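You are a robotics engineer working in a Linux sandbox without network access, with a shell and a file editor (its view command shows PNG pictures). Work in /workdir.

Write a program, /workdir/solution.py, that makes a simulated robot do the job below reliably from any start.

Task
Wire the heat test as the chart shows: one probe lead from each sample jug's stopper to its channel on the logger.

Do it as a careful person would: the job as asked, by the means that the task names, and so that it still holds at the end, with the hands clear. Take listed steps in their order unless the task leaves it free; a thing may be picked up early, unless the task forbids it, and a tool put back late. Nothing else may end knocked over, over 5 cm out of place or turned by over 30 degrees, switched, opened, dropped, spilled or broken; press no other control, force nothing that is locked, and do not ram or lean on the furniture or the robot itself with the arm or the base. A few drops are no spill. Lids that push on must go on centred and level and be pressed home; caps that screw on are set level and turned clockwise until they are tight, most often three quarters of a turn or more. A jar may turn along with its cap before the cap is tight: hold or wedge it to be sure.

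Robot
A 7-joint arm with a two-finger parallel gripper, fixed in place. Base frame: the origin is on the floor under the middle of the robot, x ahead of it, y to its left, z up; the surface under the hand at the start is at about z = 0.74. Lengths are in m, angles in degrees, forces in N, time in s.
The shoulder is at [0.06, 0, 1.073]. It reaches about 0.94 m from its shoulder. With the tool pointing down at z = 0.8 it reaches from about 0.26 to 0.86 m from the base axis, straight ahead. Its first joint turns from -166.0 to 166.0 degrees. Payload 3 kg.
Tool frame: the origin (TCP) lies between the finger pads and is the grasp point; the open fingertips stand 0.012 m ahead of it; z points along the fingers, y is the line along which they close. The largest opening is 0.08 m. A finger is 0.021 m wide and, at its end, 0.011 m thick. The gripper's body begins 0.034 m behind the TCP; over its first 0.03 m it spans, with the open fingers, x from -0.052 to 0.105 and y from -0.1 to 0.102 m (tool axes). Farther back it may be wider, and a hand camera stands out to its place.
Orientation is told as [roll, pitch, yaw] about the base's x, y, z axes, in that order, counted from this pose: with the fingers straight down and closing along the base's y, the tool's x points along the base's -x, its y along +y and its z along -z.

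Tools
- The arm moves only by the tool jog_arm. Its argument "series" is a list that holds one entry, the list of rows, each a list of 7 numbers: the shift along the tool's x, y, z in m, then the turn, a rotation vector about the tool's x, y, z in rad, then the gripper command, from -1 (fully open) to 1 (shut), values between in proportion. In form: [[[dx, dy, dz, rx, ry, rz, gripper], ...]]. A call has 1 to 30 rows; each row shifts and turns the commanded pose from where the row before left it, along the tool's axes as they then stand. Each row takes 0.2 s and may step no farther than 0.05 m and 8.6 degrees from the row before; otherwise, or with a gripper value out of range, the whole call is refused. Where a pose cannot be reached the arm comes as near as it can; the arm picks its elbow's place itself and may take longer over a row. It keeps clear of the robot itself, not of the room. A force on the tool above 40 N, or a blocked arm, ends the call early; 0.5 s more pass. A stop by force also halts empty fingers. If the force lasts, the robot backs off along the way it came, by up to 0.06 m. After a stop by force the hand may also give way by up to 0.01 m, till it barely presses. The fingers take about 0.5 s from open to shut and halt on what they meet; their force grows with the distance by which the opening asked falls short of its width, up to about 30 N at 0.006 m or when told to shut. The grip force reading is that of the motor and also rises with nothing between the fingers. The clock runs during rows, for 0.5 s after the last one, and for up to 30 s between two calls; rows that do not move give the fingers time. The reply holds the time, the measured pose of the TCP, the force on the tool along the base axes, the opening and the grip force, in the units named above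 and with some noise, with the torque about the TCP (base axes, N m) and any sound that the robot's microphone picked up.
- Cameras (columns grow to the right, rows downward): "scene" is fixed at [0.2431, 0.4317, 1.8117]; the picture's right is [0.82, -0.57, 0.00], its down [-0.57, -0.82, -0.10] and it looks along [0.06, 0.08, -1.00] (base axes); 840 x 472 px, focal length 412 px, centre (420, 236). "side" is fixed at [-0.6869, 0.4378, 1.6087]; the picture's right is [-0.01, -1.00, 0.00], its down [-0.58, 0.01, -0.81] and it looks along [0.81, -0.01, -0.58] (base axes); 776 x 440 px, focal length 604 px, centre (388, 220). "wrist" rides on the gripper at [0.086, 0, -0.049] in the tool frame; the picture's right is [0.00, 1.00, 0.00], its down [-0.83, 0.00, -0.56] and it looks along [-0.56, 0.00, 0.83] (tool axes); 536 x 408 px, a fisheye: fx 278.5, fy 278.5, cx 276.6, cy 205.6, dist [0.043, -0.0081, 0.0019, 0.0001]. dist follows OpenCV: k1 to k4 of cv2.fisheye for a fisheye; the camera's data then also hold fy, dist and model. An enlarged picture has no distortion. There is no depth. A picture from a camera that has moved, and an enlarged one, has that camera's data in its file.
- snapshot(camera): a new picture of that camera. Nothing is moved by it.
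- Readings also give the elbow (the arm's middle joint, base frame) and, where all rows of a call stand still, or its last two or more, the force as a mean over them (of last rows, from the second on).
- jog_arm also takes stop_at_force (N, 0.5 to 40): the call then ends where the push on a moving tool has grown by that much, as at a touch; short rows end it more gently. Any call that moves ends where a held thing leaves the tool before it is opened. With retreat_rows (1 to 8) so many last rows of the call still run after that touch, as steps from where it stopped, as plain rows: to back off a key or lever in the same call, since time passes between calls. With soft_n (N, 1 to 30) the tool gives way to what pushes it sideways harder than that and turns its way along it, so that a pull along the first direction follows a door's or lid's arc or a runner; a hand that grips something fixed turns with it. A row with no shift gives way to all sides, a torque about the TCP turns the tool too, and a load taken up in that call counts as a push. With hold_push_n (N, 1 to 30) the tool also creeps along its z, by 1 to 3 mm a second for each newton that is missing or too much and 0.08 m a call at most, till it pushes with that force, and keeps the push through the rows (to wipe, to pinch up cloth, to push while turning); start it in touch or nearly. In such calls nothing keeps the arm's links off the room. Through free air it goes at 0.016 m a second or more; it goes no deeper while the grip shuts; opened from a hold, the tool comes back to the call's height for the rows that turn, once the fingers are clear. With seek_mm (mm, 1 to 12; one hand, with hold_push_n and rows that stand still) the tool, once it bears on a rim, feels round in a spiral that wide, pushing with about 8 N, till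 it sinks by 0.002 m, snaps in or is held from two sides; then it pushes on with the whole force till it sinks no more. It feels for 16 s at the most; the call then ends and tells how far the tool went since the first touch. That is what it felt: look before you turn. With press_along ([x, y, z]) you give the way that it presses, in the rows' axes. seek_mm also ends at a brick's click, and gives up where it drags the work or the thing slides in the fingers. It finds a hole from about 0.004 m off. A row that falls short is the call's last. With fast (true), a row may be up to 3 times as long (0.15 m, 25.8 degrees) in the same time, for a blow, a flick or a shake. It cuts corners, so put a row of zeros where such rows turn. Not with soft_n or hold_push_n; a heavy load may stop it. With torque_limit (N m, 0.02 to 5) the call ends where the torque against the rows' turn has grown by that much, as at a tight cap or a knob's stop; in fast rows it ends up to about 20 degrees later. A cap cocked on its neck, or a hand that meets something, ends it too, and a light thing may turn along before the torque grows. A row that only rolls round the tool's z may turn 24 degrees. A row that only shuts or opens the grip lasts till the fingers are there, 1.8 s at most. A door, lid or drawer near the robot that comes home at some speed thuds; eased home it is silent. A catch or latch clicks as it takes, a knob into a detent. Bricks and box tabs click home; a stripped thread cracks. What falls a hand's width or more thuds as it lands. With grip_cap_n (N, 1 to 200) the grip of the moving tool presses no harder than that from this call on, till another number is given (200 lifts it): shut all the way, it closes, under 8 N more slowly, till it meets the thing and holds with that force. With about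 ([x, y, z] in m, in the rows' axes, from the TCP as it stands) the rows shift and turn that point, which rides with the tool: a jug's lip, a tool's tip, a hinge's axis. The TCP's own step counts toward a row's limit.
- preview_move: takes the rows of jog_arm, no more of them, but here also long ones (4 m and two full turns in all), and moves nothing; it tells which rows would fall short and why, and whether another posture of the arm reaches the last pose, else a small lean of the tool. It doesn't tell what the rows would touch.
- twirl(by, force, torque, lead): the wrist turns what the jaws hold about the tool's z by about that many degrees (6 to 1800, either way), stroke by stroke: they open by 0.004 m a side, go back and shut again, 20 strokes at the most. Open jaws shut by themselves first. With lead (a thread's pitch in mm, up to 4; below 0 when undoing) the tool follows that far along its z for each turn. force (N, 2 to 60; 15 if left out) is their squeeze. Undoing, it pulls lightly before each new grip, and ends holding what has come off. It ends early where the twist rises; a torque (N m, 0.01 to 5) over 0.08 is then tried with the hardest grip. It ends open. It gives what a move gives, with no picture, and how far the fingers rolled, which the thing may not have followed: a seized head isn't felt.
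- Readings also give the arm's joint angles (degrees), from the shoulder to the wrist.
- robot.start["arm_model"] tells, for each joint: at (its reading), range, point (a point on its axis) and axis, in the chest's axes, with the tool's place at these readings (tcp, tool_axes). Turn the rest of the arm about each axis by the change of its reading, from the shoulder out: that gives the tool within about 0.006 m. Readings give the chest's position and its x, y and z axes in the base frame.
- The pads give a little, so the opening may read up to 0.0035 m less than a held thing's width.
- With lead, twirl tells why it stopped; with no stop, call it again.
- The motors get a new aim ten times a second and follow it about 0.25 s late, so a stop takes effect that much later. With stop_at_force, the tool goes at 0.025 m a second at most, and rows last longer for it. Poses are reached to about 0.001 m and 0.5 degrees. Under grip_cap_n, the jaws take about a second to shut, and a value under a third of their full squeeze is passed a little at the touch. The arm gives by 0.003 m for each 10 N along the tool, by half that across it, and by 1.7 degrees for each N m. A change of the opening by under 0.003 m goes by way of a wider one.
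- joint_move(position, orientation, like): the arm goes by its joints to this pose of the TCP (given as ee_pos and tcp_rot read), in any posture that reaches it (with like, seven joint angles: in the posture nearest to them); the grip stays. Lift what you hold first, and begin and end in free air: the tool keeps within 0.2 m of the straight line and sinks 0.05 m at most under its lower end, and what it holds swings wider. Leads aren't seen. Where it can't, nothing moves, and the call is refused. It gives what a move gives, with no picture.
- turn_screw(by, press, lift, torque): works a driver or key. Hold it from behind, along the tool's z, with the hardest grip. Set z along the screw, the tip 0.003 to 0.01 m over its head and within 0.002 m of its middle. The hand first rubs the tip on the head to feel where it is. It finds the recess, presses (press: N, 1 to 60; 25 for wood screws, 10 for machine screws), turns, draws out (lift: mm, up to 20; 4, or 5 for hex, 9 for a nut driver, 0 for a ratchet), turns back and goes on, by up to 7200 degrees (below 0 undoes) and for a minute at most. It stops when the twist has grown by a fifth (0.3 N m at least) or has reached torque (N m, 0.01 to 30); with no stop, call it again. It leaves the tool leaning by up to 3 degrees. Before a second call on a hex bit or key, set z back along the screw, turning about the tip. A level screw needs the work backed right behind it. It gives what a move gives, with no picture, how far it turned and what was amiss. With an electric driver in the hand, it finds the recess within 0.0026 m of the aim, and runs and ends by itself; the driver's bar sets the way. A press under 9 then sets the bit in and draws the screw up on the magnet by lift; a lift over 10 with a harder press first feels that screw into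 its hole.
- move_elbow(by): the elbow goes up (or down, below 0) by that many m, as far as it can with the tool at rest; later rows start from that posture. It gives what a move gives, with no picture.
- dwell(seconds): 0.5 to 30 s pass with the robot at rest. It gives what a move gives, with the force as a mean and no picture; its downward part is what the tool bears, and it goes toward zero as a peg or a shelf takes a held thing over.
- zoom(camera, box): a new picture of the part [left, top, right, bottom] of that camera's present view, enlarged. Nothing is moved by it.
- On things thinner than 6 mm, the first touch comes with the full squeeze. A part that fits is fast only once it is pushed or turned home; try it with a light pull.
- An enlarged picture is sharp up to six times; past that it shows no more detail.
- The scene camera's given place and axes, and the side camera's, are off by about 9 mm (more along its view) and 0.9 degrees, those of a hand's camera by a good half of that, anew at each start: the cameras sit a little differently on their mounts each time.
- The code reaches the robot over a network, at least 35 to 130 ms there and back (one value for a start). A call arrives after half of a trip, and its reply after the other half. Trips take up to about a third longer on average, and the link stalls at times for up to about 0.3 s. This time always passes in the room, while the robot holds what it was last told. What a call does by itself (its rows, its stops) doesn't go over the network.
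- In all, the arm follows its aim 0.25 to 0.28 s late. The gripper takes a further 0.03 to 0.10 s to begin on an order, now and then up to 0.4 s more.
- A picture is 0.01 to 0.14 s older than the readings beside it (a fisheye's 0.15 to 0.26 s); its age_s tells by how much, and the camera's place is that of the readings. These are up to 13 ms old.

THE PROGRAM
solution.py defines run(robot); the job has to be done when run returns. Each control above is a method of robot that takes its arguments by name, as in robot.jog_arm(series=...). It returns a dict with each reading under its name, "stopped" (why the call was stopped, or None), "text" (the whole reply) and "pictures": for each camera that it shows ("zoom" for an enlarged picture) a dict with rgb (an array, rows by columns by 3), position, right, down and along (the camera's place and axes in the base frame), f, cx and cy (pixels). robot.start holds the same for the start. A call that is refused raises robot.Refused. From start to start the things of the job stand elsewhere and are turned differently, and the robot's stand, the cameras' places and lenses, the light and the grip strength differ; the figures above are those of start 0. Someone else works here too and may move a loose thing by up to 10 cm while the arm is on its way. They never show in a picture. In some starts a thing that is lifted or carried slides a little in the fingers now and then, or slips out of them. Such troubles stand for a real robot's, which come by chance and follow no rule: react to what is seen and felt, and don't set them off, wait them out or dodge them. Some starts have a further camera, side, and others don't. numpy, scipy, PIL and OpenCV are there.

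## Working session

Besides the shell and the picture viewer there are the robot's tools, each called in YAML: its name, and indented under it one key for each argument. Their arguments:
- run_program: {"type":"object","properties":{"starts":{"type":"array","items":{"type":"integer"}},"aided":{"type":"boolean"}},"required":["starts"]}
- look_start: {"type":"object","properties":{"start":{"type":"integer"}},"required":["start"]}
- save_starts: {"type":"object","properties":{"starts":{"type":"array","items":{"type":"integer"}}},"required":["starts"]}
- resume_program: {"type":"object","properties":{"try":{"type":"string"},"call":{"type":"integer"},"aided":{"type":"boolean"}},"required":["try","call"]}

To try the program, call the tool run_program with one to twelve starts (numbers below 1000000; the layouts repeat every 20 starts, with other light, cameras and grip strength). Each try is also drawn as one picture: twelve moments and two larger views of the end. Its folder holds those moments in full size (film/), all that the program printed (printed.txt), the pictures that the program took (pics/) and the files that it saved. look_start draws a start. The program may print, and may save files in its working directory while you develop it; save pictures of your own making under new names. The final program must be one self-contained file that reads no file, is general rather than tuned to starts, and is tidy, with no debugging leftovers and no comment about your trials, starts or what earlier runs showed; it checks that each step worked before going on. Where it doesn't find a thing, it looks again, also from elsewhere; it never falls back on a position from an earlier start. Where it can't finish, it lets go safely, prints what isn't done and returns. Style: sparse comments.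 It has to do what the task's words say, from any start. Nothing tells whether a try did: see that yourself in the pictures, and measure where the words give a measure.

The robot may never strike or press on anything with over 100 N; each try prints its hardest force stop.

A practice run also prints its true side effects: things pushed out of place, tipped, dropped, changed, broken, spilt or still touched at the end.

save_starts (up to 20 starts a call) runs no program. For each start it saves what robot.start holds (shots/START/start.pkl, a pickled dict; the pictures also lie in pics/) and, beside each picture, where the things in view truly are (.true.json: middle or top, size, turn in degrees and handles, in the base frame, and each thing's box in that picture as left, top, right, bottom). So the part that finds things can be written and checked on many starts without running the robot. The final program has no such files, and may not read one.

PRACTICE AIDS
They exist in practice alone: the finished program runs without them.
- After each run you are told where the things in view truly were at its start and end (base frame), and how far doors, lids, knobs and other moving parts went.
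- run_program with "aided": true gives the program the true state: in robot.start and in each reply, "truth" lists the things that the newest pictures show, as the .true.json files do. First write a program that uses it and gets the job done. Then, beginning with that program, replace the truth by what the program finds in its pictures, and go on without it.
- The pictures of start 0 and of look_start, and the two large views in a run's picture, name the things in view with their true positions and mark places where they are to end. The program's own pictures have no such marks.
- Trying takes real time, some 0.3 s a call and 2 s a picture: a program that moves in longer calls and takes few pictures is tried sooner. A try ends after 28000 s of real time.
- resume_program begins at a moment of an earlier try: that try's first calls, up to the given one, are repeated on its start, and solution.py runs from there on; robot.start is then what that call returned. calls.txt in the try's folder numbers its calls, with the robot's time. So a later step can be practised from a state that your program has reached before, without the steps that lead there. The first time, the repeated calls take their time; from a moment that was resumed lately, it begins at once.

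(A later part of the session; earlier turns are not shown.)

```bash
cd /workdir; ls -R runs | head -70; cat runs/002_start0/calls.txt; cut -c1-900 runs/002_start0/printed.txt | head -70
```

```text
runs:
002_start0

runs/002_start0:
calls.txt
film
film.png
out.pkl
pics
printed.txt
solution.py

runs/002_start0/film:
00_0s.png
01_0s.png
02_0s.png
03_5s.png
04_5s.png
05_5s.png
06_5s.png
07_5s.png
08_5s.png
09_9s.png
10_9s.png
11_9s.png

runs/002_start0/pics:
000_scene.json
000_scene.png
000_side.json
000_side.png
000_wrist.json
000_wrist.png
001_zoom.json
001_zoom.png
002_zoom.json
002_zoom.png
003_zoom.json
003_zoom.png
005_wrist.json
005_wrist.png
006_zoom.json
006_zoom.png
008_wrist.json
008_wrist.png
009_zoom.json
009_zoom.png
010_zoom.json
010_zoom.png
011_zoom.json
011_zoom.png
013_side.json
013_side.png
016_wrist.json
016_wrist.png
017_zoom.json
017_zoom.png
1 0.1 s zoom
2 0.2 s zoom
3 0.2 s zoom
4 2.6 s jog_arm
5 2.7 s snapshot
6 2.8 s zoom
7 4.8 s jog_arm
8 4.8 s snapshot
9 4.9 s zoom
10 4.9 s zoom
11 5.0 s zoom
12 5.1 s snapshot
13 7.1 s jog_arm
14 9.0 s jog_arm
15 9.1 s snapshot
16 9.1 s zoom
/workdir/runs/002_start0 ['.link', 'solution.py', 'printed.txt', 'pics']
1.593137502670288 3.15 times; it has an f, cx and cy of its own {'position': array([0.2431, 0.4317, 1.8117]), 'right': array([ 0.8192, -0.5735,  0.    ]), 'down': array([-0.5708, -0.8154, -0.0965]), 'along': array([ 0.0553,  0.0791, -0.9953]), 'f': 1295.2, 'cx': 136.8, 'cy': 333.5, 'age_s': 0.027, 'rgb': (472, 840, 3)}
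1.7635867595672607 2.93 times; it has an f, cx and cy of its own {'position': array([-0.6869,  0.4378,  1.6087]), 'right': array([-0.0119, -0.9999,  0.    ]), 'down': array([-0.5802,  0.0069, -0.8144]), 'along': array([ 0.8144, -0.0097, -0.5803]), 'f': 1773.0, 'cx': 499.5, 'cy': 146.7, 'age_s': 0.047, 'rgb': (440, 776, 3)}
0.8946125507354736 3.38 times; it has an f, cx and cy of its own {'position': array([-0.6869,  0.4378,  1.6087]), 'right': array([-0.0119, -0.9999,  0.    ]), 'down': array([-0.5802,  0.0069, -0.8144]), 'along': array([ 0.8144, -0.0097, -0.5803]), 'f': 2045.8, 'cx': -160.3, 'cy': 643.1, 'age_s': 0.05, 'rgb': (440, 776, 3)}
1.158520221710205 time: 2.6
ee_pos: [0.3802, 0.4201, 1.0804]
tcp_rot: [-0.2, -0.2, 45.2]
ft_force: [0.3, -0.2, -0.7]
moment: [0.01, 0.0, 0.04]
grip_width: 0.0801
finger_force: 0.1
joint angles: [34.7, -3.9, 17.7, 121.6, 1.1, 62.0, 6.6]
elbow: [0.092, 0.0564, 1.3948]
joints allow a turn about the tool's z of: [110.0, -210.0]
chest position: [-0.0001, -0.0, 1.0731]
chest axes: [[1.0, 0.0001, 0.0], [-0.0001, 1.0, 0.0], [0.0, 0.0, 1.0]] [] {'stopped': None, 'time': 2.6, 'ee_pos': [0.3802, 0.4201, 1.0804], 'tcp_rot': [-0.2, -0.2, 45.2], 'ft_force': [0.3, -0.2, -0.7], 'moment': [0.01, 0.0, 0.04], 'grip_width': 0.0801, 'finger_force': 0.1, 'joint angles': [34.7, -3.9, 17.7, 121.6, 1.1, 62.0, 6.6], 'elbow': [0.092, 0.0564, 1.3948], "joints allow a turn about the tool's z of": [110.0, -210.0], 'chest position': [-0.0001, -0.0, 1.0731], 'chest axes': [[1.0, 0.0001, 0.0], [-0.0001, 1.0, 0.0], [0.0, 0.0, 1.0]], 'truth': [{'name': 'probe lead', 'centre': [0.082, 0.586, 0.743], 'corners': [[0.19, 0.461, 0.746], [0.222, 0.502, 0.746], [-0.008, 0.696, 0.743], [-0.035, 0.674, 0.746]], 'top_z': 0.746}, {'name': 'temperature probe', 'centre': [0.221, 0.435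, 0.746], 'size': [0.013, 0.013, 0.085], 'yaw': 49.0, 'tilt': 90, 'foot_top_z': [0.739, 0.754]}, {'name': 'jack
1.7541954517364502 taken
1.4716885089874268 1.61 times; it has an f, cx and cy of its own {'position': array([0.3191, 0.3595, 1.1291]), 'right': array([-0.7085,  0.7057, -0.0034]), 'down': array([0.5807, 0.5856, 0.5655]), 'along': array([ 0.4011,  0.3987, -0.8248]), 'f': 448.6, 'cx': 260.1, 'cy': 322.1, 'age_s': 0.21, 'rgb': (536, 536, 3)}
1.0316112041473389 time: 4.8
ee_pos: [0.3577, 0.4402, 0.8608]
tcp_rot: [0.1, 0.2, 44.9]
ft_force: [-0.6, 0.0, -0.9]
moment: [-0.02, -0.01, -0.02]
grip_width: 0.0801
finger_force: 0.0
joint angles: [37.9, 17.9, 17.4, 131.0, -9.7, 32.4, 17.8]
elbow: [0.1824, 0.1257, 1.3472]
joints allow a turn about the tool's z of: [110.0, -260.0]
chest position: [-0.0001, -0.0, 1.0731]
chest axes: [[1.0, 0.0, 0.0], [0.0, 1.0, 0.0], [0.0, 0.0, 1.0]] [] {'stopped': None, 'time': 4.8, 'ee_pos': [0.3577, 0.4402, 0.8608], 'tcp_rot': [0.1, 0.2, 44.9], 'ft_force': [-0.6, 0.0, -0.9], 'moment': [-0.02, -0.01, -0.02], 'grip_width': 0.0801, 'finger_force': 0.0, 'joint angles': [37.9, 17.9, 17.4, 131.0, -9.7, 32.4, 17.8], 'elbow': [0.1824, 0.1257, 1.3472], "joints allow a turn about the tool's z of": [110.0, -260.0], 'chest position': [-0.0001, -0.0, 1.0731], 'chest axes': [[1.0, 0.0, 0.0], [0.0, 1.0, 0.0], [0.0, 0.0, 1.0]], 'truth': [{'name': 'probe lead', 'centre': [0.082, 0.586, 0.743], 'corners': [[0.19, 0.461, 0.746], [0.222, 0.502, 0.746], [-0.008, 0.696, 0.743], [-0.035, 0.674, 0.746]], 'top_z': 0.746}, {'name': 'temperature probe', 'centre': [0.221, 0.435, 0.746], 'size': [0.013, 0.013, 0.085], 'yaw': 49.0, 'tilt': 90, 'foot_top_z': [0.739, 0.754]}, {'name': 'jack plug', '
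1.7105355262756348 taken
1.4486138820648193 1.61 times; it has an f, cx and cy of its own {'position': array([0.2966, 0.3798, 0.9098]), 'right': array([-7.062e-01,  7.080e-01,  1.000e-04]), 'down': array([0.5864, 0.5847, 0.5606]), 'along': array([ 0.3969,  0.3959, -0.8281]), 'f': 448.6, 'cx': 260.1, 'cy': 322.1, 'age_s': 0.191, 'rgb': (536, 536, 3)}
1.2665235996246338 5.19 times; it has an f, cx and cy of its own {'position': array([0.2966, 0.3798, 0.9098]), 'right': array([-7.061e-01,  7.081e-01,  1.000e-04]), 'down': array([0.5864, 0.5847, 0.5606]), 'along': array([ 0.3969,  0.3959, -0.8281]), 'f': 1445.6, 'cx': 249.2, 'cy': 406.5, 'age_s': 0.218, 'rgb': (536, 536, 3)}
1.5216240882873535 0.45 times; it has an f, cx and cy of its own {'position': array([0.2966, 0.3798, 0.9098]), 'right': array([-7.061e-01,  7.081e-01,  1.000e-04]), 'down': array([0.5864, 0.5846, 0.5606]), 'along': array([ 0.3969,  0.3959, -0.8281]), 'f': 125.0, 'cx': 267.8, 'cy': 267.8, 'age_s': 0.198, 'rgb': (536, 536, 3)}
0.8553617000579834 taken
1.191826343536377 time: 7.1
ee_pos: [0.3605, 0.4395, 1.0793]
tcp_rot: [0.1, 0.1, 44.9]
ft_force: [0.5, 0.0, 0.1]
moment: [0.04, -0.01, 0.04]
grip_width: 0.0801
finger_force: 0.1
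joint angles: [34.8, -3.0, 20.5, 120.7, 1.3, 62.3, 9.8]
elbow: [0.0915, 0.0585, 1.3903]
joints allow a turn about the tool's z of: [110.0, -210.0]
chest position: [-0.0001, -0.0, 1.0731]
chest axes: [[1.0, 0.0, 0.0], [0.0, 1.0, 0.0], [0.0, 0.0, 1.0]] [] {'stopped': None, 'time': 7.1, 'ee_pos': [0.3605, 0.4395, 1.0793], 'tcp_rot': [0.1, 0.1, 44.9], 'ft_force': [0.5, 0.0, 0.1], 'moment': [0.04, -0.01, 0.04], 'grip_width': 0.0801, 'finger_force': 0.1, 'joint angles': [34.8, -3.0, 20.5, 120.7, 1.3, 62.3, 9.8], 'elbow': [0.0915, 0.0585, 1.3903], "joints allow a turn about the tool's z of": [110.0, -210.0], 'chest position': [-0.0001, -0.0, 1.0731], 'chest axes': [[1.0, 0.0, 0.0], [0.0, 1.0, 0.0], [0.0, 0.0, 1.0]], 'truth': [{'name': 'probe lead', 'centre': [0.082, 0.586, 0.743], 'corners': [[0.19, 0.461, 0.746], [0.222, 0.502, 0.746], [-0.008, 0.696, 0.743], [-0.035, 0.674, 0.746]], 'top_z': 0.746}, {'name': 'temperature probe', 'centre': [0.221, 0.435, 0.746], 'size': [0.013, 0.013, 0.085], 'yaw': 49.0, 'tilt': 90, 'foot_top_z': [0.739, 0.754]}, {'name': 'jack plug', 'centre
1.059786081314087 time: 9.0
ee_pos: [0.551, 0.4103, 1.079]
tcp_rot: [-0.1, -0.1, 45.0]
ft_force: [0.8, 0.4, -0.2]
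moment: [0.04, -0.02, 0.02]
grip_width: 0.0801
finger_force: 0.0
joint angles: [27.6, 16.1, 13.9, 96.5, -4.3, 67.8, -2.4]
elbow: [0.1944, 0.0952, 1.354]
joints allow a turn about the tool's z of: [120.0, -210.0]
chest position: [-0.0001, -0.0, 1.0731]
chest axes: [[1.0, -0.0001, 0.0], [0.0001, 1.0, 0.0], [0.0, 0.0, 1.0]] [] {'stopped': None, 'time': 9.0, 'ee_pos': [0.551, 0.4103, 1.079], 'tcp_rot': [-0.1, -0.1, 45.0], 'ft_force': [0.8, 0.4, -0.2], 'moment': [0.04, -0.02, 0.02], 'grip_width': 0.0801, 'finger_force': 0.0, 'joint angles': [27.6, 16.1, 13.9, 96.5, -4.3, 67.8, -2.4], 'elbow': [0.1944, 0.0952, 1.354], "joints allow a turn about the tool's z of": [120.0, -210.0], 'chest position': [-0.0001, -0.0, 1.0731], 'chest axes': [[1.0, -0.0001, 0.0], [0.0001, 1.0, 0.0], [0.0, 0.0, 1.0]], 'truth': [{'name': 'probe lead', 'centre': [0.082, 0.586, 0.743], 'corners': [[0.19, 0.461, 0.746], [0.222, 0.502, 0.746], [-0.008, 0.696, 0.743], [-0.035, 0.674, 0.746]], 'top_z': 0.746}, {'name': 'temperature probe', 'centre': [0.221, 0.435, 0.746], 'size': [0.013, 0.013, 0.085], 'yaw': 49.0, 'tilt': 90, 'foot_top_z': [0.739, 0.754]}, {'name': 'jack
1.7655141353607178 taken
1.4190547466278076 3.42 times; it has an f, cx and cy of its own {'position': array([0.4895, 0.35  , 1.1278]), 'right': array([-0.7069,  0.7073, -0.0036]), 'down': array([0.5823, 0.585 , 0.5646]), 'along': array([ 0.4014,  0.3971, -0.8253]), 'f': 951.8, 'cx': 273.8, 'cy': 269.9, 'age_s': 0.207, 'rgb': (536, 536, 3)}
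```

View /workdir/runs/002_start0/film.png

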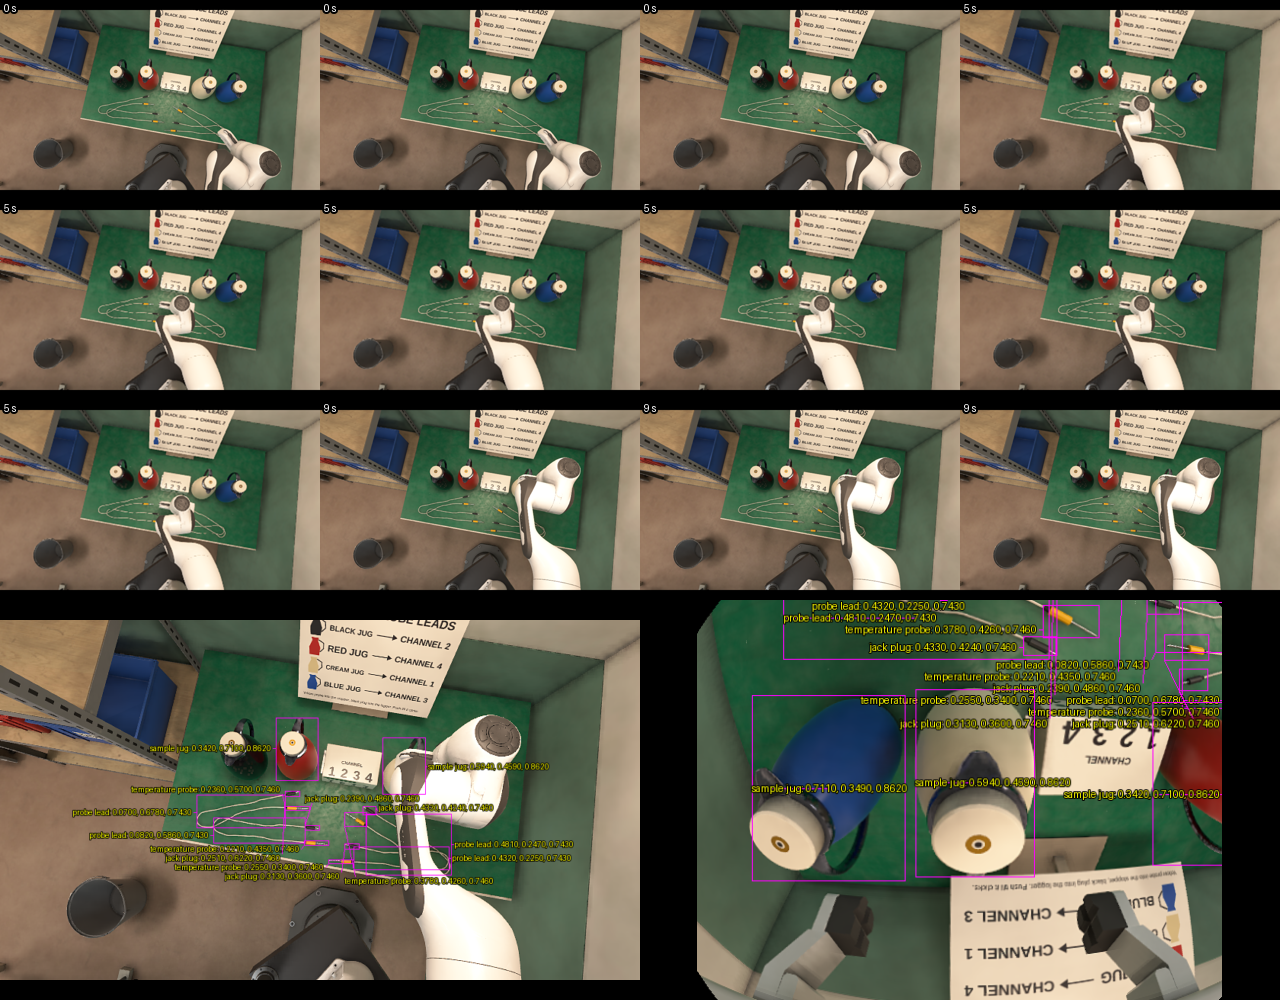

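```bash
cd /workdir; cat > mont.py <<'EOF'
import sys
from PIL import Image
def mont(files,out,cols=3,scale=1.0,rot=False):
    ims=[Image.open(f).convert('RGB') for f in files]
    if rot: ims=[i.rotate(180) for i in ims]
    ims=[i.resize((int(i.width*scale),int(i.height*scale)),Image.LANCZOS) for i in ims]
    w=max(i.width for i in ims);h=max(i.height for i in ims)
    o=Image.new('RGB',(w*min(cols,len(ims)),h*((len(ims)+cols-1)//cols)))
    for k,i in enumerate(ims): o.paste(i,((k%cols)*w,(k//cols)*h))
    o.save(out)
if __name__=='__main__':
    mont(sys.argv[4:],sys.argv[1],int(sys.argv[2]),float(sys.argv[3]))
EOF
P=runs/002_start0/pics; python3 mont.py v/a.png 3 1 $P/005_wrist.png $P/006_zoom.png $P/008_wrist.png $P/009_zoom.png $P/010_zoom.png $P/011_zoom.png; python3 mont.py v/b.png 2 1 $P/002_zoom.png $P/003_zoom.png $P/013_side.png $P/017_zoom.png
```

```text
(no output)
```

View /workdir/v/a.png

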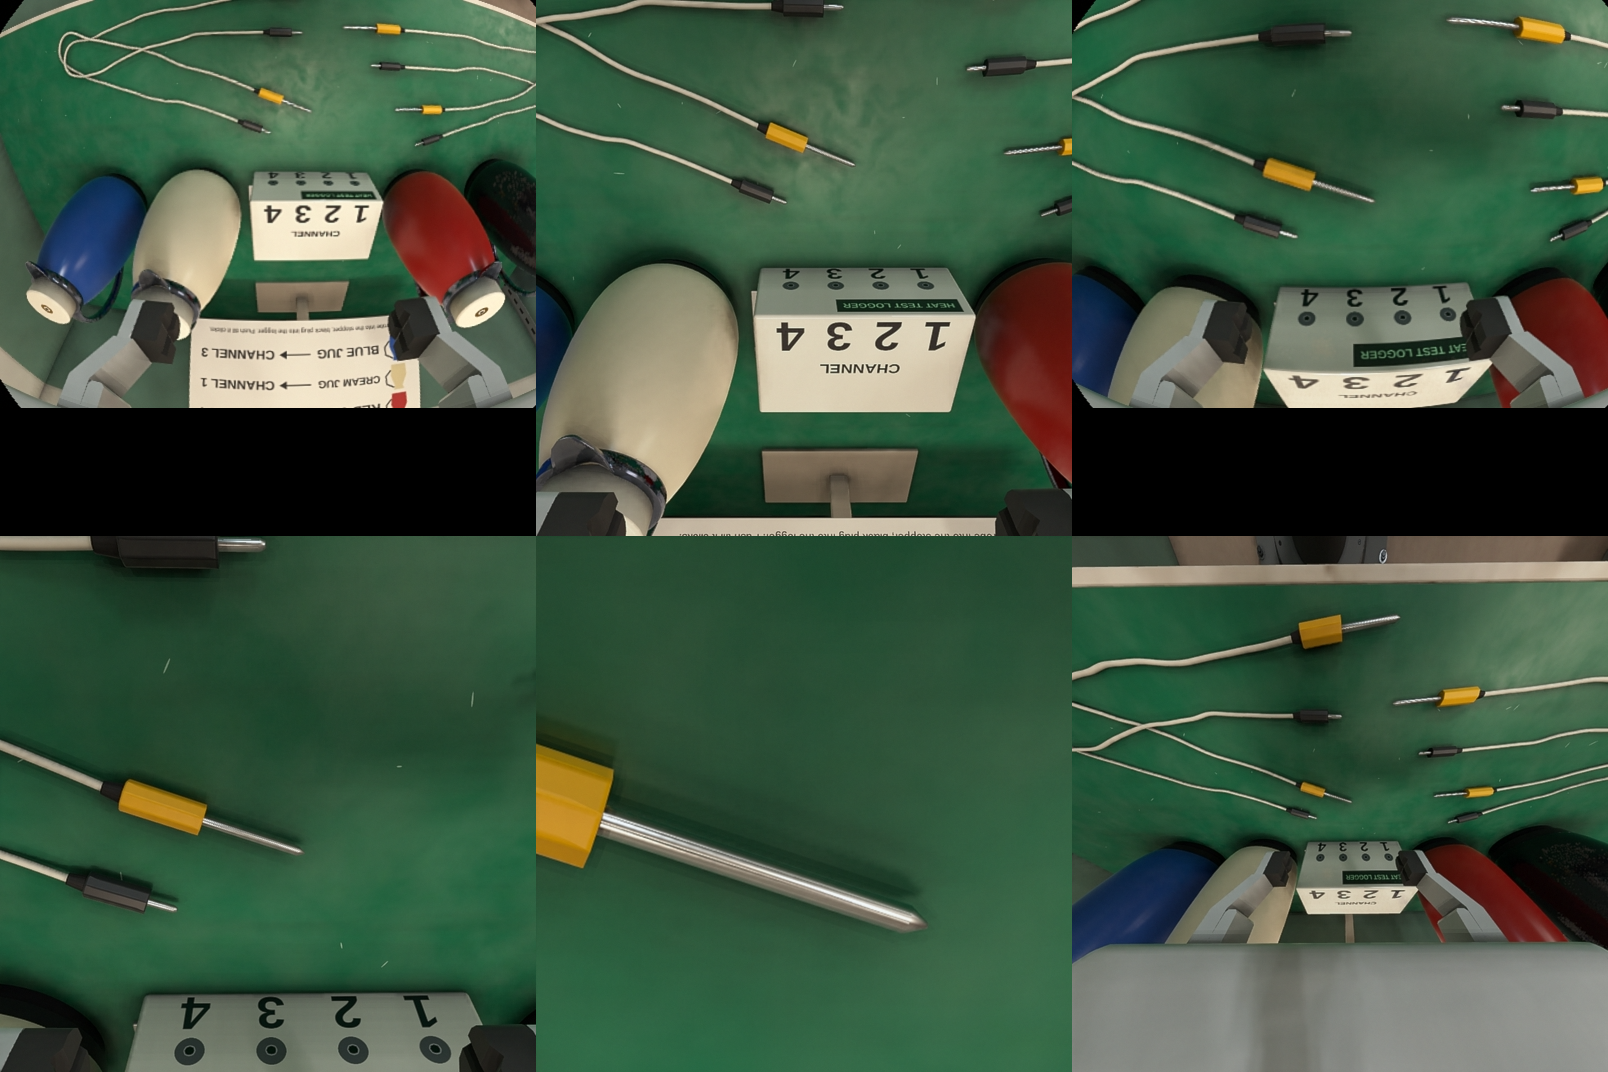

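View /workdir/v/b.png

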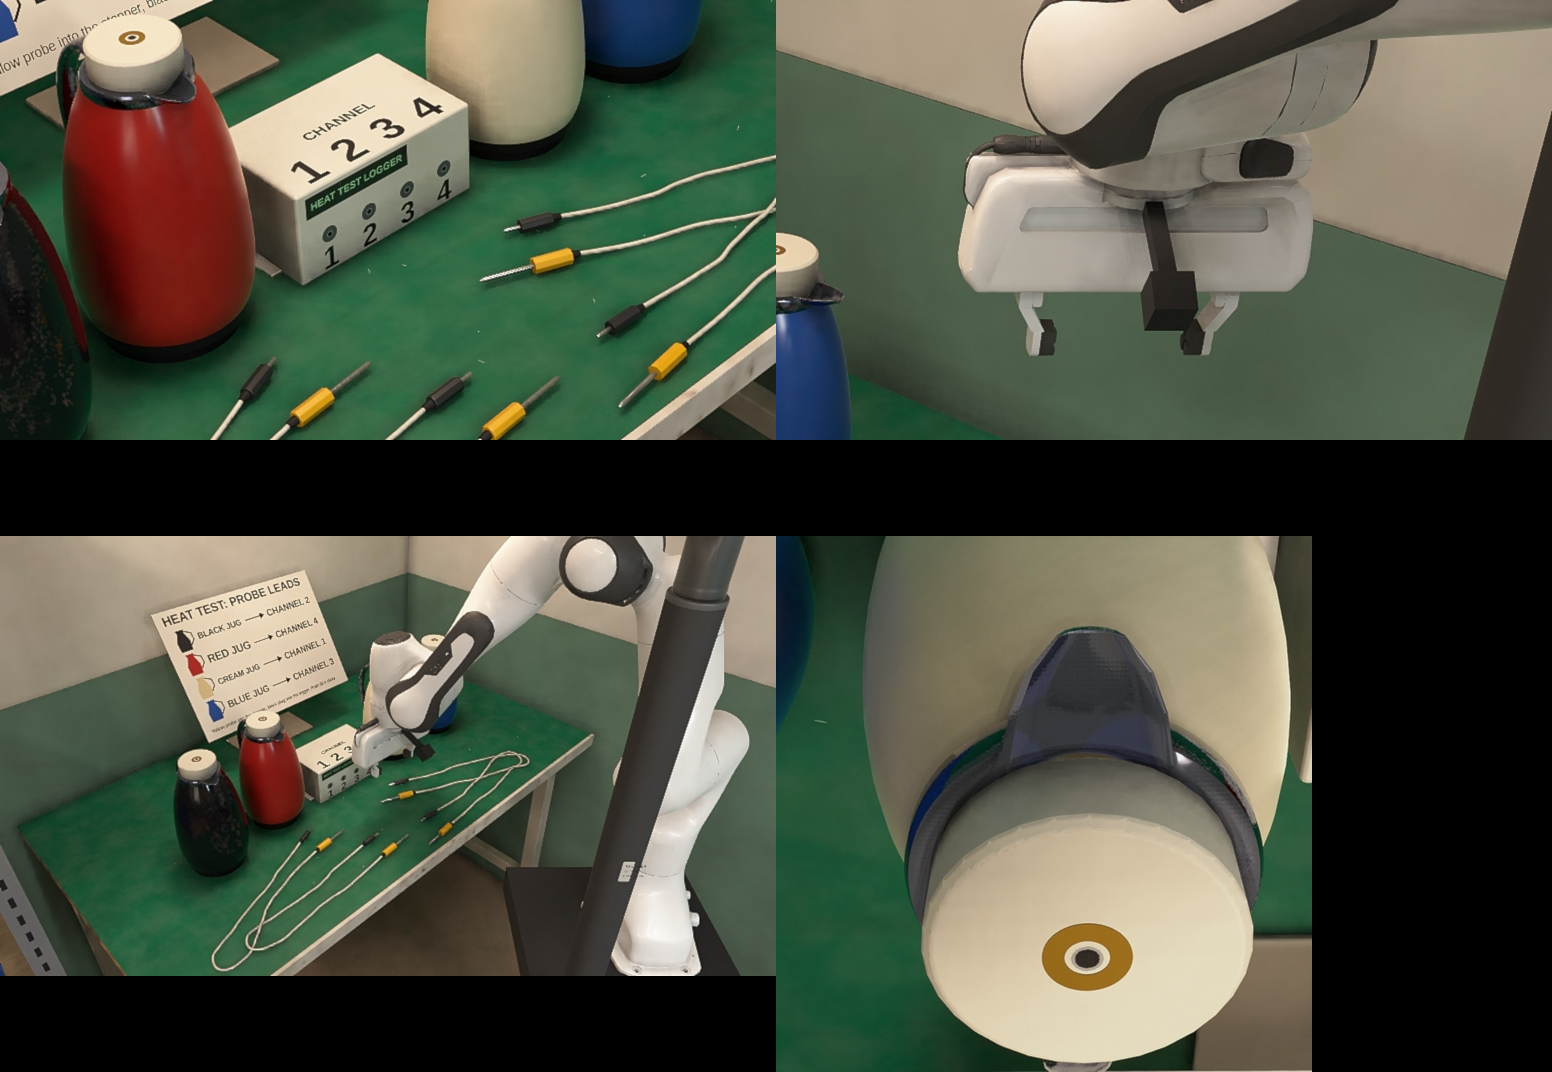

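```bash
cd /workdir; cat > dev.py <<'EOF'
import numpy as np, pickle, os, time, cv2
from scipy.spatial.transform import Rotation as Rot
np.set_printoptions(precision=4,suppress=True,linewidth=160)
R0=np.diag([-1.,1,-1])
CAMP=np.array([.086,0,-.049])
def unit(v): v=np.array(v,float); return v/np.linalg.norm(v)
def pose(r):
    return np.array(r['ee_pos']), Rot.from_euler('xyz',r['tcp_rot'],degrees=True).as_matrix()@R0
def rpy(a,b,c): return Rot.from_euler('xyz',[a,b,c],degrees=True).as_matrix()@R0
def rot(ax,deg): return Rot.from_rotvec(unit(ax)*np.radians(deg)).as_matrix()
def camR(p): return np.array([p['right'],p['down'],p['along']]).T
class Bot:
    def __init__(s,robot):
        s.r=robot; s.last=robot.start; s.g=-1; s.out=[]
    def rows(s,p,R,v=.04,w=.14):
        p0,Ra=pose(s.last); p=np.array(p)
        rv=Rot.from_matrix(Ra.T@R).as_rotvec()
        n=int(max(np.linalg.norm(p-p0)/v,np.linalg.norm(rv)/w))+1
        rows=[];Rc=Ra
        for i in range(n):
            rows.append(list(Rc.T@(p-p0)/n)+list(rv/n)+[s.g]); Rc=Rc@Rot.from_rotvec(rv/n).as_matrix()
        return rows
    def jog(s,rows,**kw):
        for i in range(0,len(rows),30):
            r=s.r.jog_arm(series=[[list(map(float,x)) for x in rows[i:i+30]]],**kw); s.last=r
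            if r['stopped']: print('STOPPED',r['stopped']); break
        return r
    def go(s,p,R,v=.04,w=.14,fine=0,**kw):
        r=s.jog(s.rows(p,R,v,w)+[[0]*6+[s.g]],**kw)
        for i in range(fine):
            r=s.jog(s.rows(p,R,v,w)+[[0]*6+[s.g]],**kw)
        s.show(p,R)
        return r
    def show(s,p=None,R=None):
        r=s.last;pp,RR=pose(r)
        e='' if p is None else f'err {(pp-p)*1000} {np.degrees(Rot.from_matrix(RR@R.T).as_rotvec())}'
        print(r['time'],pp,r['tcp_rot'],e,'F',r['ft_force'],'w',r['grip_width'],r['finger_force'],'q',r['joint angles'],{k:v for k,v in r.items() if k not in ('stopped','text','pictures','time','ee_pos','tcp_rot','ft_force','moment','grip_width','finger_force','joint angles','elbow','chest position','chest axes','truth',"joints allow a turn about the tool's z of")})
    def grip(s,g,**kw):
        s.g=g; s.jog([[0]*6+[g]]*3,**kw); s.show()
    def snap(s,c='wrist'):
        r=s.r.snapshot(camera=c); p=r['pictures'][c]; s.out.append((p,{k:v for k,v in s.last.items() if k!='pictures'},r.get('truth'))); return p
    def zoom(s,c,b):
        r=s.r.zoom(camera=c,box=[int(x) for x in b]); p=r['pictures']['zoom']; s.out.append((p,{k:v for k,v in s.last.items() if k!='pictures'},r.get('truth'))); return p
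    def zoomat(s,P,half,c='wrist'):
        if c=='wrist':
            w=s.r.start['pictures'].get('wrist') or s.snap()
            p,R=pose(s.last); d=R.T@(np.array(P)-p)-CAMP
            a=np.radians(34.3); x=np.array([d[1],-np.cos(a)*d[0]-np.sin(a)*d[2],-np.sin(a)*d[0]+np.cos(a)*d[2]])
            r=np.hypot(*x[:2]); t=np.arctan2(r,x[2]); k=w['dist']; td=t*(1+k[0]*t**2+k[1]*t**4)
            u=np.array([w['cx'],w['cy']])+w['f']*td*x[:2]/r
        else:
            w=s.r.start['pictures'].get(c) or s.snap(c)
            x=camR(w).T@(np.array(P)-w['position']); u=np.array([w['cx'],w['cy']])+w['f']*x[:2]/x[2]
        H,W=w['rgb'].shape[:2]
        return s.zoom(c,[max(0,u[0]-half),max(0,u[1]-half),min(W,u[0]+half),min(H,u[1]+half)])
    def save(s): pickle.dump(s.out,open('out.pkl','wb'))
EOF
cat > solution.py <<'EOF'
import sys; sys.path.insert(0,'/workdir')
from dev import *
def run(robot):
    b=Bot(robot)
    b.go([.36,.44,1.05],rpy(0,0,45))
    S=np.array([.44,.545,.78])
    V=unit([1,1,0]);U=unit([1,-1,0])
    for yaw,tilt,roll,dist,off in [(45,0,0,.26,0),(45,15,0,.22,0),(45,25,0,.2,0),(5,15,0,.24,0),(85,15,0,.24,0),(45,10,20,.24,0),(45,10,-20,.24,0),(45,-15,0,.3,0),(115,0,0,.28,0),(-25,0,0,.28,0)]:
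        R=rpy(0,0,yaw)@rot([0,1,0],-tilt)@rot([1,0,0],roll)
        al=R@np.array([-.563,0,.826])
        p=S-al*dist-R@CAMP
        p=p-V*.03
        print(p)
        b.go(p,R,fine=0)
        b.zoomat(S,130)
    b.go([.36,.44,.9],rpy(0,0,45))
    for d in [[.001,0,0],[.001,0,0],[.001,0,0],[-.001,0,0],[-.001,0,0],[0,.0005,0],[0,.0005,0],[0,.0005,0],[0,0,0],[0,0,0],[0,0,.003],[0,0,-.003],[0,0,0]]:
        b.jog([d+[0,0,0,-1],[0]*6+[-1]]); print(d); b.show()
    b.zoom('wrist',[100,270,220,390])
    b.zoom('wrist',[350,270,470,390])
    b.grip(.6)
    b.snap()
    b.zoom('wrist',[200,250,350,400])
    b.grip(1)
    b.zoom('wrist',[200,250,350,400])
    b.zoomat(pose(b.last)[0],50,'side')
    b.save()
EOF
```

```text
(no output)
```

run_program:
  starts: [0]

```text
start 0: the program ran to its end; ended at 43 s after 43 calls; force stops 0; side effects: none; picture: runs/003_start0/film.png
truly, at the start (base frame, m): probe lead middle [0.082, 0.586, 0.743]; temperature probe middle [0.221, 0.435, 0.746], turned 49.0 degrees; jack plug middle [0.239, 0.486, 0.746], turned 49.0 degrees; probe lead middle [0.07, 0.678, 0.743]; temperature probe middle [0.236, 0.57, 0.746], turned 51.0 degrees; jack plug middle [0.251, 0.622, 0.746], turned 76.0 degrees; probe lead middle [0.432, 0.225, 0.743]; temperature probe middle [0.255, 0.34, 0.746], turned 52.0 degrees; jack plug middle [0.313, 0.36, 0.746], turned 44.0 degrees; probe lead middle [0.481, 0.247, 0.743]; temperature probe middle [0.378, 0.426, 0.746], turned -157.0 degrees; jack plug middle [0.433, 0.424, 0.746], turned -157.0 degrees; sample jug middle [0.711, 0.349, 0.862], turned -129.0 degrees; sample jug middle [0.594, 0.459, 0.862], turned -135.0 degrees
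truly, at the end (base frame, m): probe lead middle [0.082, 0.586, 0.743]; temperature probe middle [0.221, 0.435, 0.746], turned 49.0 degrees; jack plug middle [0.239, 0.486, 0.746], turned 49.0 degrees; probe lead middle [0.07, 0.678, 0.743]; temperature probe middle [0.236, 0.57, 0.746], turned 51.0 degrees; jack plug middle [0.251, 0.622, 0.746], turned 76.0 degrees; probe lead middle [0.432, 0.225, 0.743]; temperature probe middle [0.255, 0.34, 0.746], turned 52.0 degrees; jack plug middle [0.313, 0.36, 0.746], turned 44.0 degrees; probe lead middle [0.481, 0.247, 0.743]; temperature probe middle [0.378, 0.426, 0.746], turned -157.0 degrees; jack plug middle [0.433, 0.424, 0.746], turned -157.0 degrees; sample jug middle [0.594, 0.459, 0.862], turned -135.0 degrees; sample jug middle [0.342, 0.71, 0.862], turned -135.0 degrees; sample jug middle [0.711, 0.349, 0.862], turned -129.0 degrees; sample jug middle [0.206, 0.804, 0.862], turned -138.0 degrees
 F [-1.1, -0.7, -0.3] w 0.0801 0.0 q [53.6, 20.5, 9.2, 107.9, -4.3, 52.0, 90.4] {}
26.9 [0.3608 0.4401 0.9008] [0.1, 0.0, 45.2] err [0.8 0.1 0.8] [0.0706 0.0708 0.2   ] F [-0.6, 0.2, 0.3] w 0.0801 0.0 q [38.6, 12.8, 16.9, 130.6, -5.9, 37.3, 14.5] {}
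[0.001, 0, 0]
27.9 [0.3602 0.4393 0.9009] [0.1, 0.0, 45.2]  F [-0.2, -0.1, -0.3] w 0.0801 0.1 q [38.6, 12.7, 16.9, 130.8, -5.8, 37.2, 14.6] {}
[0.001, 0, 0]
28.9 [0.3598 0.4383 0.9008] [0.1, 0.0, 45.2]  F [-0.5, 0.4, -0.3] w 0.0801 0.0 q [38.6, 12.5, 16.9, 131.0, -5.8, 37.2, 14.5] {}
[0.001, 0, 0]
29.9 [0.3583 0.4385 0.9007] [0.1, 0.0, 45.2]  F [0.5, -1.2, 0.3] w 0.0801 0.1 q [38.6, 12.4, 17.0, 131.2, -5.8, 37.1, 14.6] {}
[-0.001, 0, 0]
30.9 [0.3596 0.4386 0.9007] [0.1, 0.1, 45.2]  F [0.5, 0.2, 0.2] w 0.0801 0.0 q [38.6, 12.6, 16.9, 131.0, -5.8, 37.2, 14.5] {}
[-0.001, 0, 0]
31.8 [0.3604 0.4394 0.901 ] [0.1, 0.1, 45.2]  F [-0.5, -0.1, -0.4] w 0.0801 0.0 q [38.6, 12.7, 16.9, 130.8, -5.9, 37.2, 14.6] {}
[0, 0.0005, 0]
32.8 [0.3604 0.4394 0.901 ] [0.1, 0.0, 45.2]  F [0.4, 0.1, 0.5] w 0.0801 0.1 q [38.6, 12.7, 16.9, 130.8, -5.9, 37.2, 14.6] {}
[0, 0.0005, 0]
33.8 [0.3594 0.4398 0.9009] [0.1, 0.0, 45.2]  F [0.4, -0.4, -0.1] w 0.0801 0.0 q [38.6, 12.7, 16.9, 130.8, -5.9, 37.2, 14.7] {}
[0, 0.0005, 0]
34.8 [0.3594 0.4398 0.9009] [0.1, 0.0, 45.2]  F [-0.2, 0.0, 0.6] w 0.0801 0.1 q [38.6, 12.7, 16.9, 130.8, -5.9, 37.2, 14.7] {}
[0, 0, 0]
35.7 [0.3594 0.4398 0.9009] [0.1, 0.0, 45.2]  F [0.0, 0.2, 0.1] w 0.0801 0.0 q [38.6, 12.7, 16.9, 130.8, -5.9, 37.2, 14.7] {'mean force': [-0.19, -0.29, 0.26]}
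[0, 0, 0]
36.7 [0.3594 0.4398 0.9009] [0.1, 0.0, 45.2]  F [0.3, 0.1, -0.4] w 0.0801 0.0 q [38.6, 12.7, 16.9, 130.8, -5.9, 37.2, 14.7] {'mean force': [-0.02, -0.25, 0.07]}
[0, 0, 0.003]
37.7 [0.3586 0.4402 0.8977] [0.1, 0.1, 45.2]  F [-0.3, -0.3, 0.0] w 0.0801 0.1 q [38.8, 13.1, 16.9, 130.8, -6.1, 36.9, 14.9] {}
[0, 0, -0.003]
38.7 [0.3587 0.4405 0.9007] [0.1, 0.0, 45.2]  F [0.1, 0.4, 0.8] w 0.0801 0.0 q [38.7, 12.7, 17.0, 130.8, -5.9, 37.2, 14.8] {}
[0, 0, 0]
39.6 [0.3587 0.4405 0.9006] [0.1, 0.0, 45.2]  F [0.1, -0.4, -0.5] w 0.0801 0.1 q [38.7, 12.7, 17.0, 130.8, -5.9, 37.2, 14.8] {'mean force': [0.11, 0.14, 0.06]}
41.4 [0.3587 0.4405 0.9006] [0.1, 0.0, 45.2]  F [0.6, 0.7, 0.1] w 0.0159 0.0 q [38.7, 12.7, 17.0, 130.8, -5.9, 37.2, 14.8] {'mean force': [-0.11, -0.02, -0.02]}
42.9 [0.3587 0.4405 0.9006] [0.1, 0.0, 45.2]  F [0.0, -0.1, -0.3] w 0.0 23.4 q [38.7, 12.7, 17.0, 130.8, -5.9, 37.2, 14.8] {'mean force': [0.04, 0.13, 0.17]}
```

```bash
cd /workdir; head -24 runs/003_start0/printed.txt | cut -c1-200; P=runs/003_start0/pics; ls $P/*.png; python3 mont.py v/a.png 4 0.75 $(ls $P/*zoom.png | head -12); python3 mont.py v/b.png 3 1 $(ls $P/*zoom.png | tail -5)
```

```text
2.4 [0.3612 0.4399 1.0495] [-0.2, 0.1, 45.0] err [ 1.2 -0.1 -0.5] [-0.2121 -0.0707  0.0002] F [0.2, -0.2, -0.8] w 0.0801 0.1 q [35.7, -1.2, 19.8, 123.1, 0.3, 58.1, 10.4] {}
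[0.3761 0.4811 0.9458]
3.8 [0.3754 0.4811 0.946 ] [0.4, -0.1, 44.9] err [-0.6917  0.0083  0.24  ] [ 0.3537  0.2118 -0.0997] F [-0.5, 0.4, 0.6] w 0.0801 0.1 q [37.2, 14.3, 20.0, 120.7, -6.3, 45.9, 16.2] {}
[0.3686 0.4736 0.8984]
5.0 [0.3675 0.4741 0.8993] [-0.1, -15.0, 45.3] err [-1.1385  0.4615  0.9012] [-0.0681 -0.0685  0.2741] F [0.0, -0.1, -0.1] w 0.0801 0.1 q [40.9, 14.4, 14.8, 133.8, -19.9, 18.5, 27.7] {}
[0.367  0.472  0.8741]
6.3 [0.3679 0.4723 0.8734] [-0.1, -25.0, 44.9] err [ 0.8848  0.2848 -0.6713] [-0.0641 -0.064  -0.1423] F [1.1, -0.5, 0.4] w 0.0801 0.0 q [57.3, 18.2, -6.0, 136.0, -45.9, 1.6, 52.7] {}
[0.333  0.5163 0.9114]
8.3 [0.3318 0.5161 0.9118] [-0.1, -15.0, 5.0] err [-1.2419 -0.1851  0.3584] [-0.0962 -0.0084 -0.0259] F [0.4, 1.1, -0.5] w 0.0801 0.1 q [64.2, 16.1, -0.4, 124.8, -23.7, 33.5, 78.1] {}
[0.4113 0.438  0.9114]
11.2 [0.4118 0.4389 0.9111] [0.1, -15.2, 84.9] err [ 0.5149  0.8581 -0.3416] [ 0.2077  0.0786 -0.0739] F [0.5, -0.3, -0.8] w 0.0801 0.1 q [22.9, 13.7, 27.3, 133.4, 7.1, 22.3, -42.4] {}
[0.3313 0.5085 0.9096]
13.5 [0.3309 0.5073 0.9101] [-20.2, -10.3, 45.2] err [-0.3687 -1.1546  0.5204] [ 0.0735 -0.3512  0.1648] F [-0.5, -0.4, 0.3] w 0.0801 0.0 q [60.4, 17.6, 6.1, 121.5, -35.8, 44.9, 49.6] {}
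[0.4035 0.4363 0.9096]
15.5 [0.4035 0.4365 0.909 ] [20.3, -9.8, 44.7] err [ 0.0454  0.2313 -0.5796] [ 0.0685  0.3502 -0.2484] F [-0.1, 0.5, -0.1] w 0.0801 0.2 q [26.0, 13.4, 23.8, 132.1, 31.4, 28.0, -24.8] {}
[0.3985 0.5035 0.9935]
17.2 [0.399  0.5041 0.9932] [-0.3, 15.1, 45.1] err [ 0.452   0.552  -0.2822] [-0.2754 -0.1344  0.1779] F [0.0, 0.4, -0.8] w 0.0801 0.0 q [41.4, 23.9, 16.2, 96.1, -3.8, 75.8, 13.5] {}
[0.4491 0.4589 0.9623]
19.8 [0.4485 0.4589 0.9624] [0.1, -0.1, 115.2] err [-0.5632  0.0411  0.12  ] [0.0481 0.133  0.2001] F [0.2, -0.1, -0.6] w 0.0801 0.1 q [27.3, 17.4, 23.6, 114.0, -8.9, 50.3, -59.5] {}
[0.3539 0.5541 0.9623]
24.3 [0.3536 0.5544 0.9614] [-0.1, -0.2, -25.5] err [-0.2589  0.3368 -0.88  ] [-0.1758 -0.1382 -0.5002] F [-1.1, -0.7, -0.3] w 0.0801 0.0 q [53.6, 20.5, 9.2, 107.9, -4.3, 52.0, 90.4] {}
26.9 [0.3608 0.4401 0.9008] [0.1, 0.0, 45.2] err [0.8 0.1 0.8] [0.0706 0.0708 0.2   ] F [-0.6, 0.2, 0.3] w 0.0801 0.0 q [38.6, 12.8, 16.9, 130.6, -5.9, 37.3, 14.5] {}
[0.001, 0, 0]
27.9 [0.3602 0.4393 0.9009] [0.1, 0.0, 45.2]  F [-0.2, -0.1, -0.3] w 0.0801 0.1 q [38.6, 12.7, 16.9, 130.8, -5.8, 37.2, 14.6] {}
runs/003_start0/pics/000_scene.png
runs/003_start0/pics/000_side.png
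runs/003_start0/pics/000_wrist.png
runs/003_start0/pics/003_zoom.png
runs/003_start0/pics/006_zoom.png
runs/003_start0/pics/008_zoom.png
runs/003_start0/pics/010_zoom.png
runs/003_start0/pics/013_zoom.png
runs/003_start0/pics/015_zoom.png
runs/003_start0/pics/017_zoom.png
runs/003_start0/pics/020_zoom.png
runs/003_start0/pics/022_zoom.png
runs/003_start0/pics/025_zoom.png
runs/003_start0/pics/042_zoom.png
runs/003_start0/pics/043_zoom.png
runs/003_start0/pics/046_wrist.png
runs/003_start0/pics/047_zoom.png
runs/003_start0/pics/049_zoom.png
runs/003_start0/pics/050_zoom.png
```

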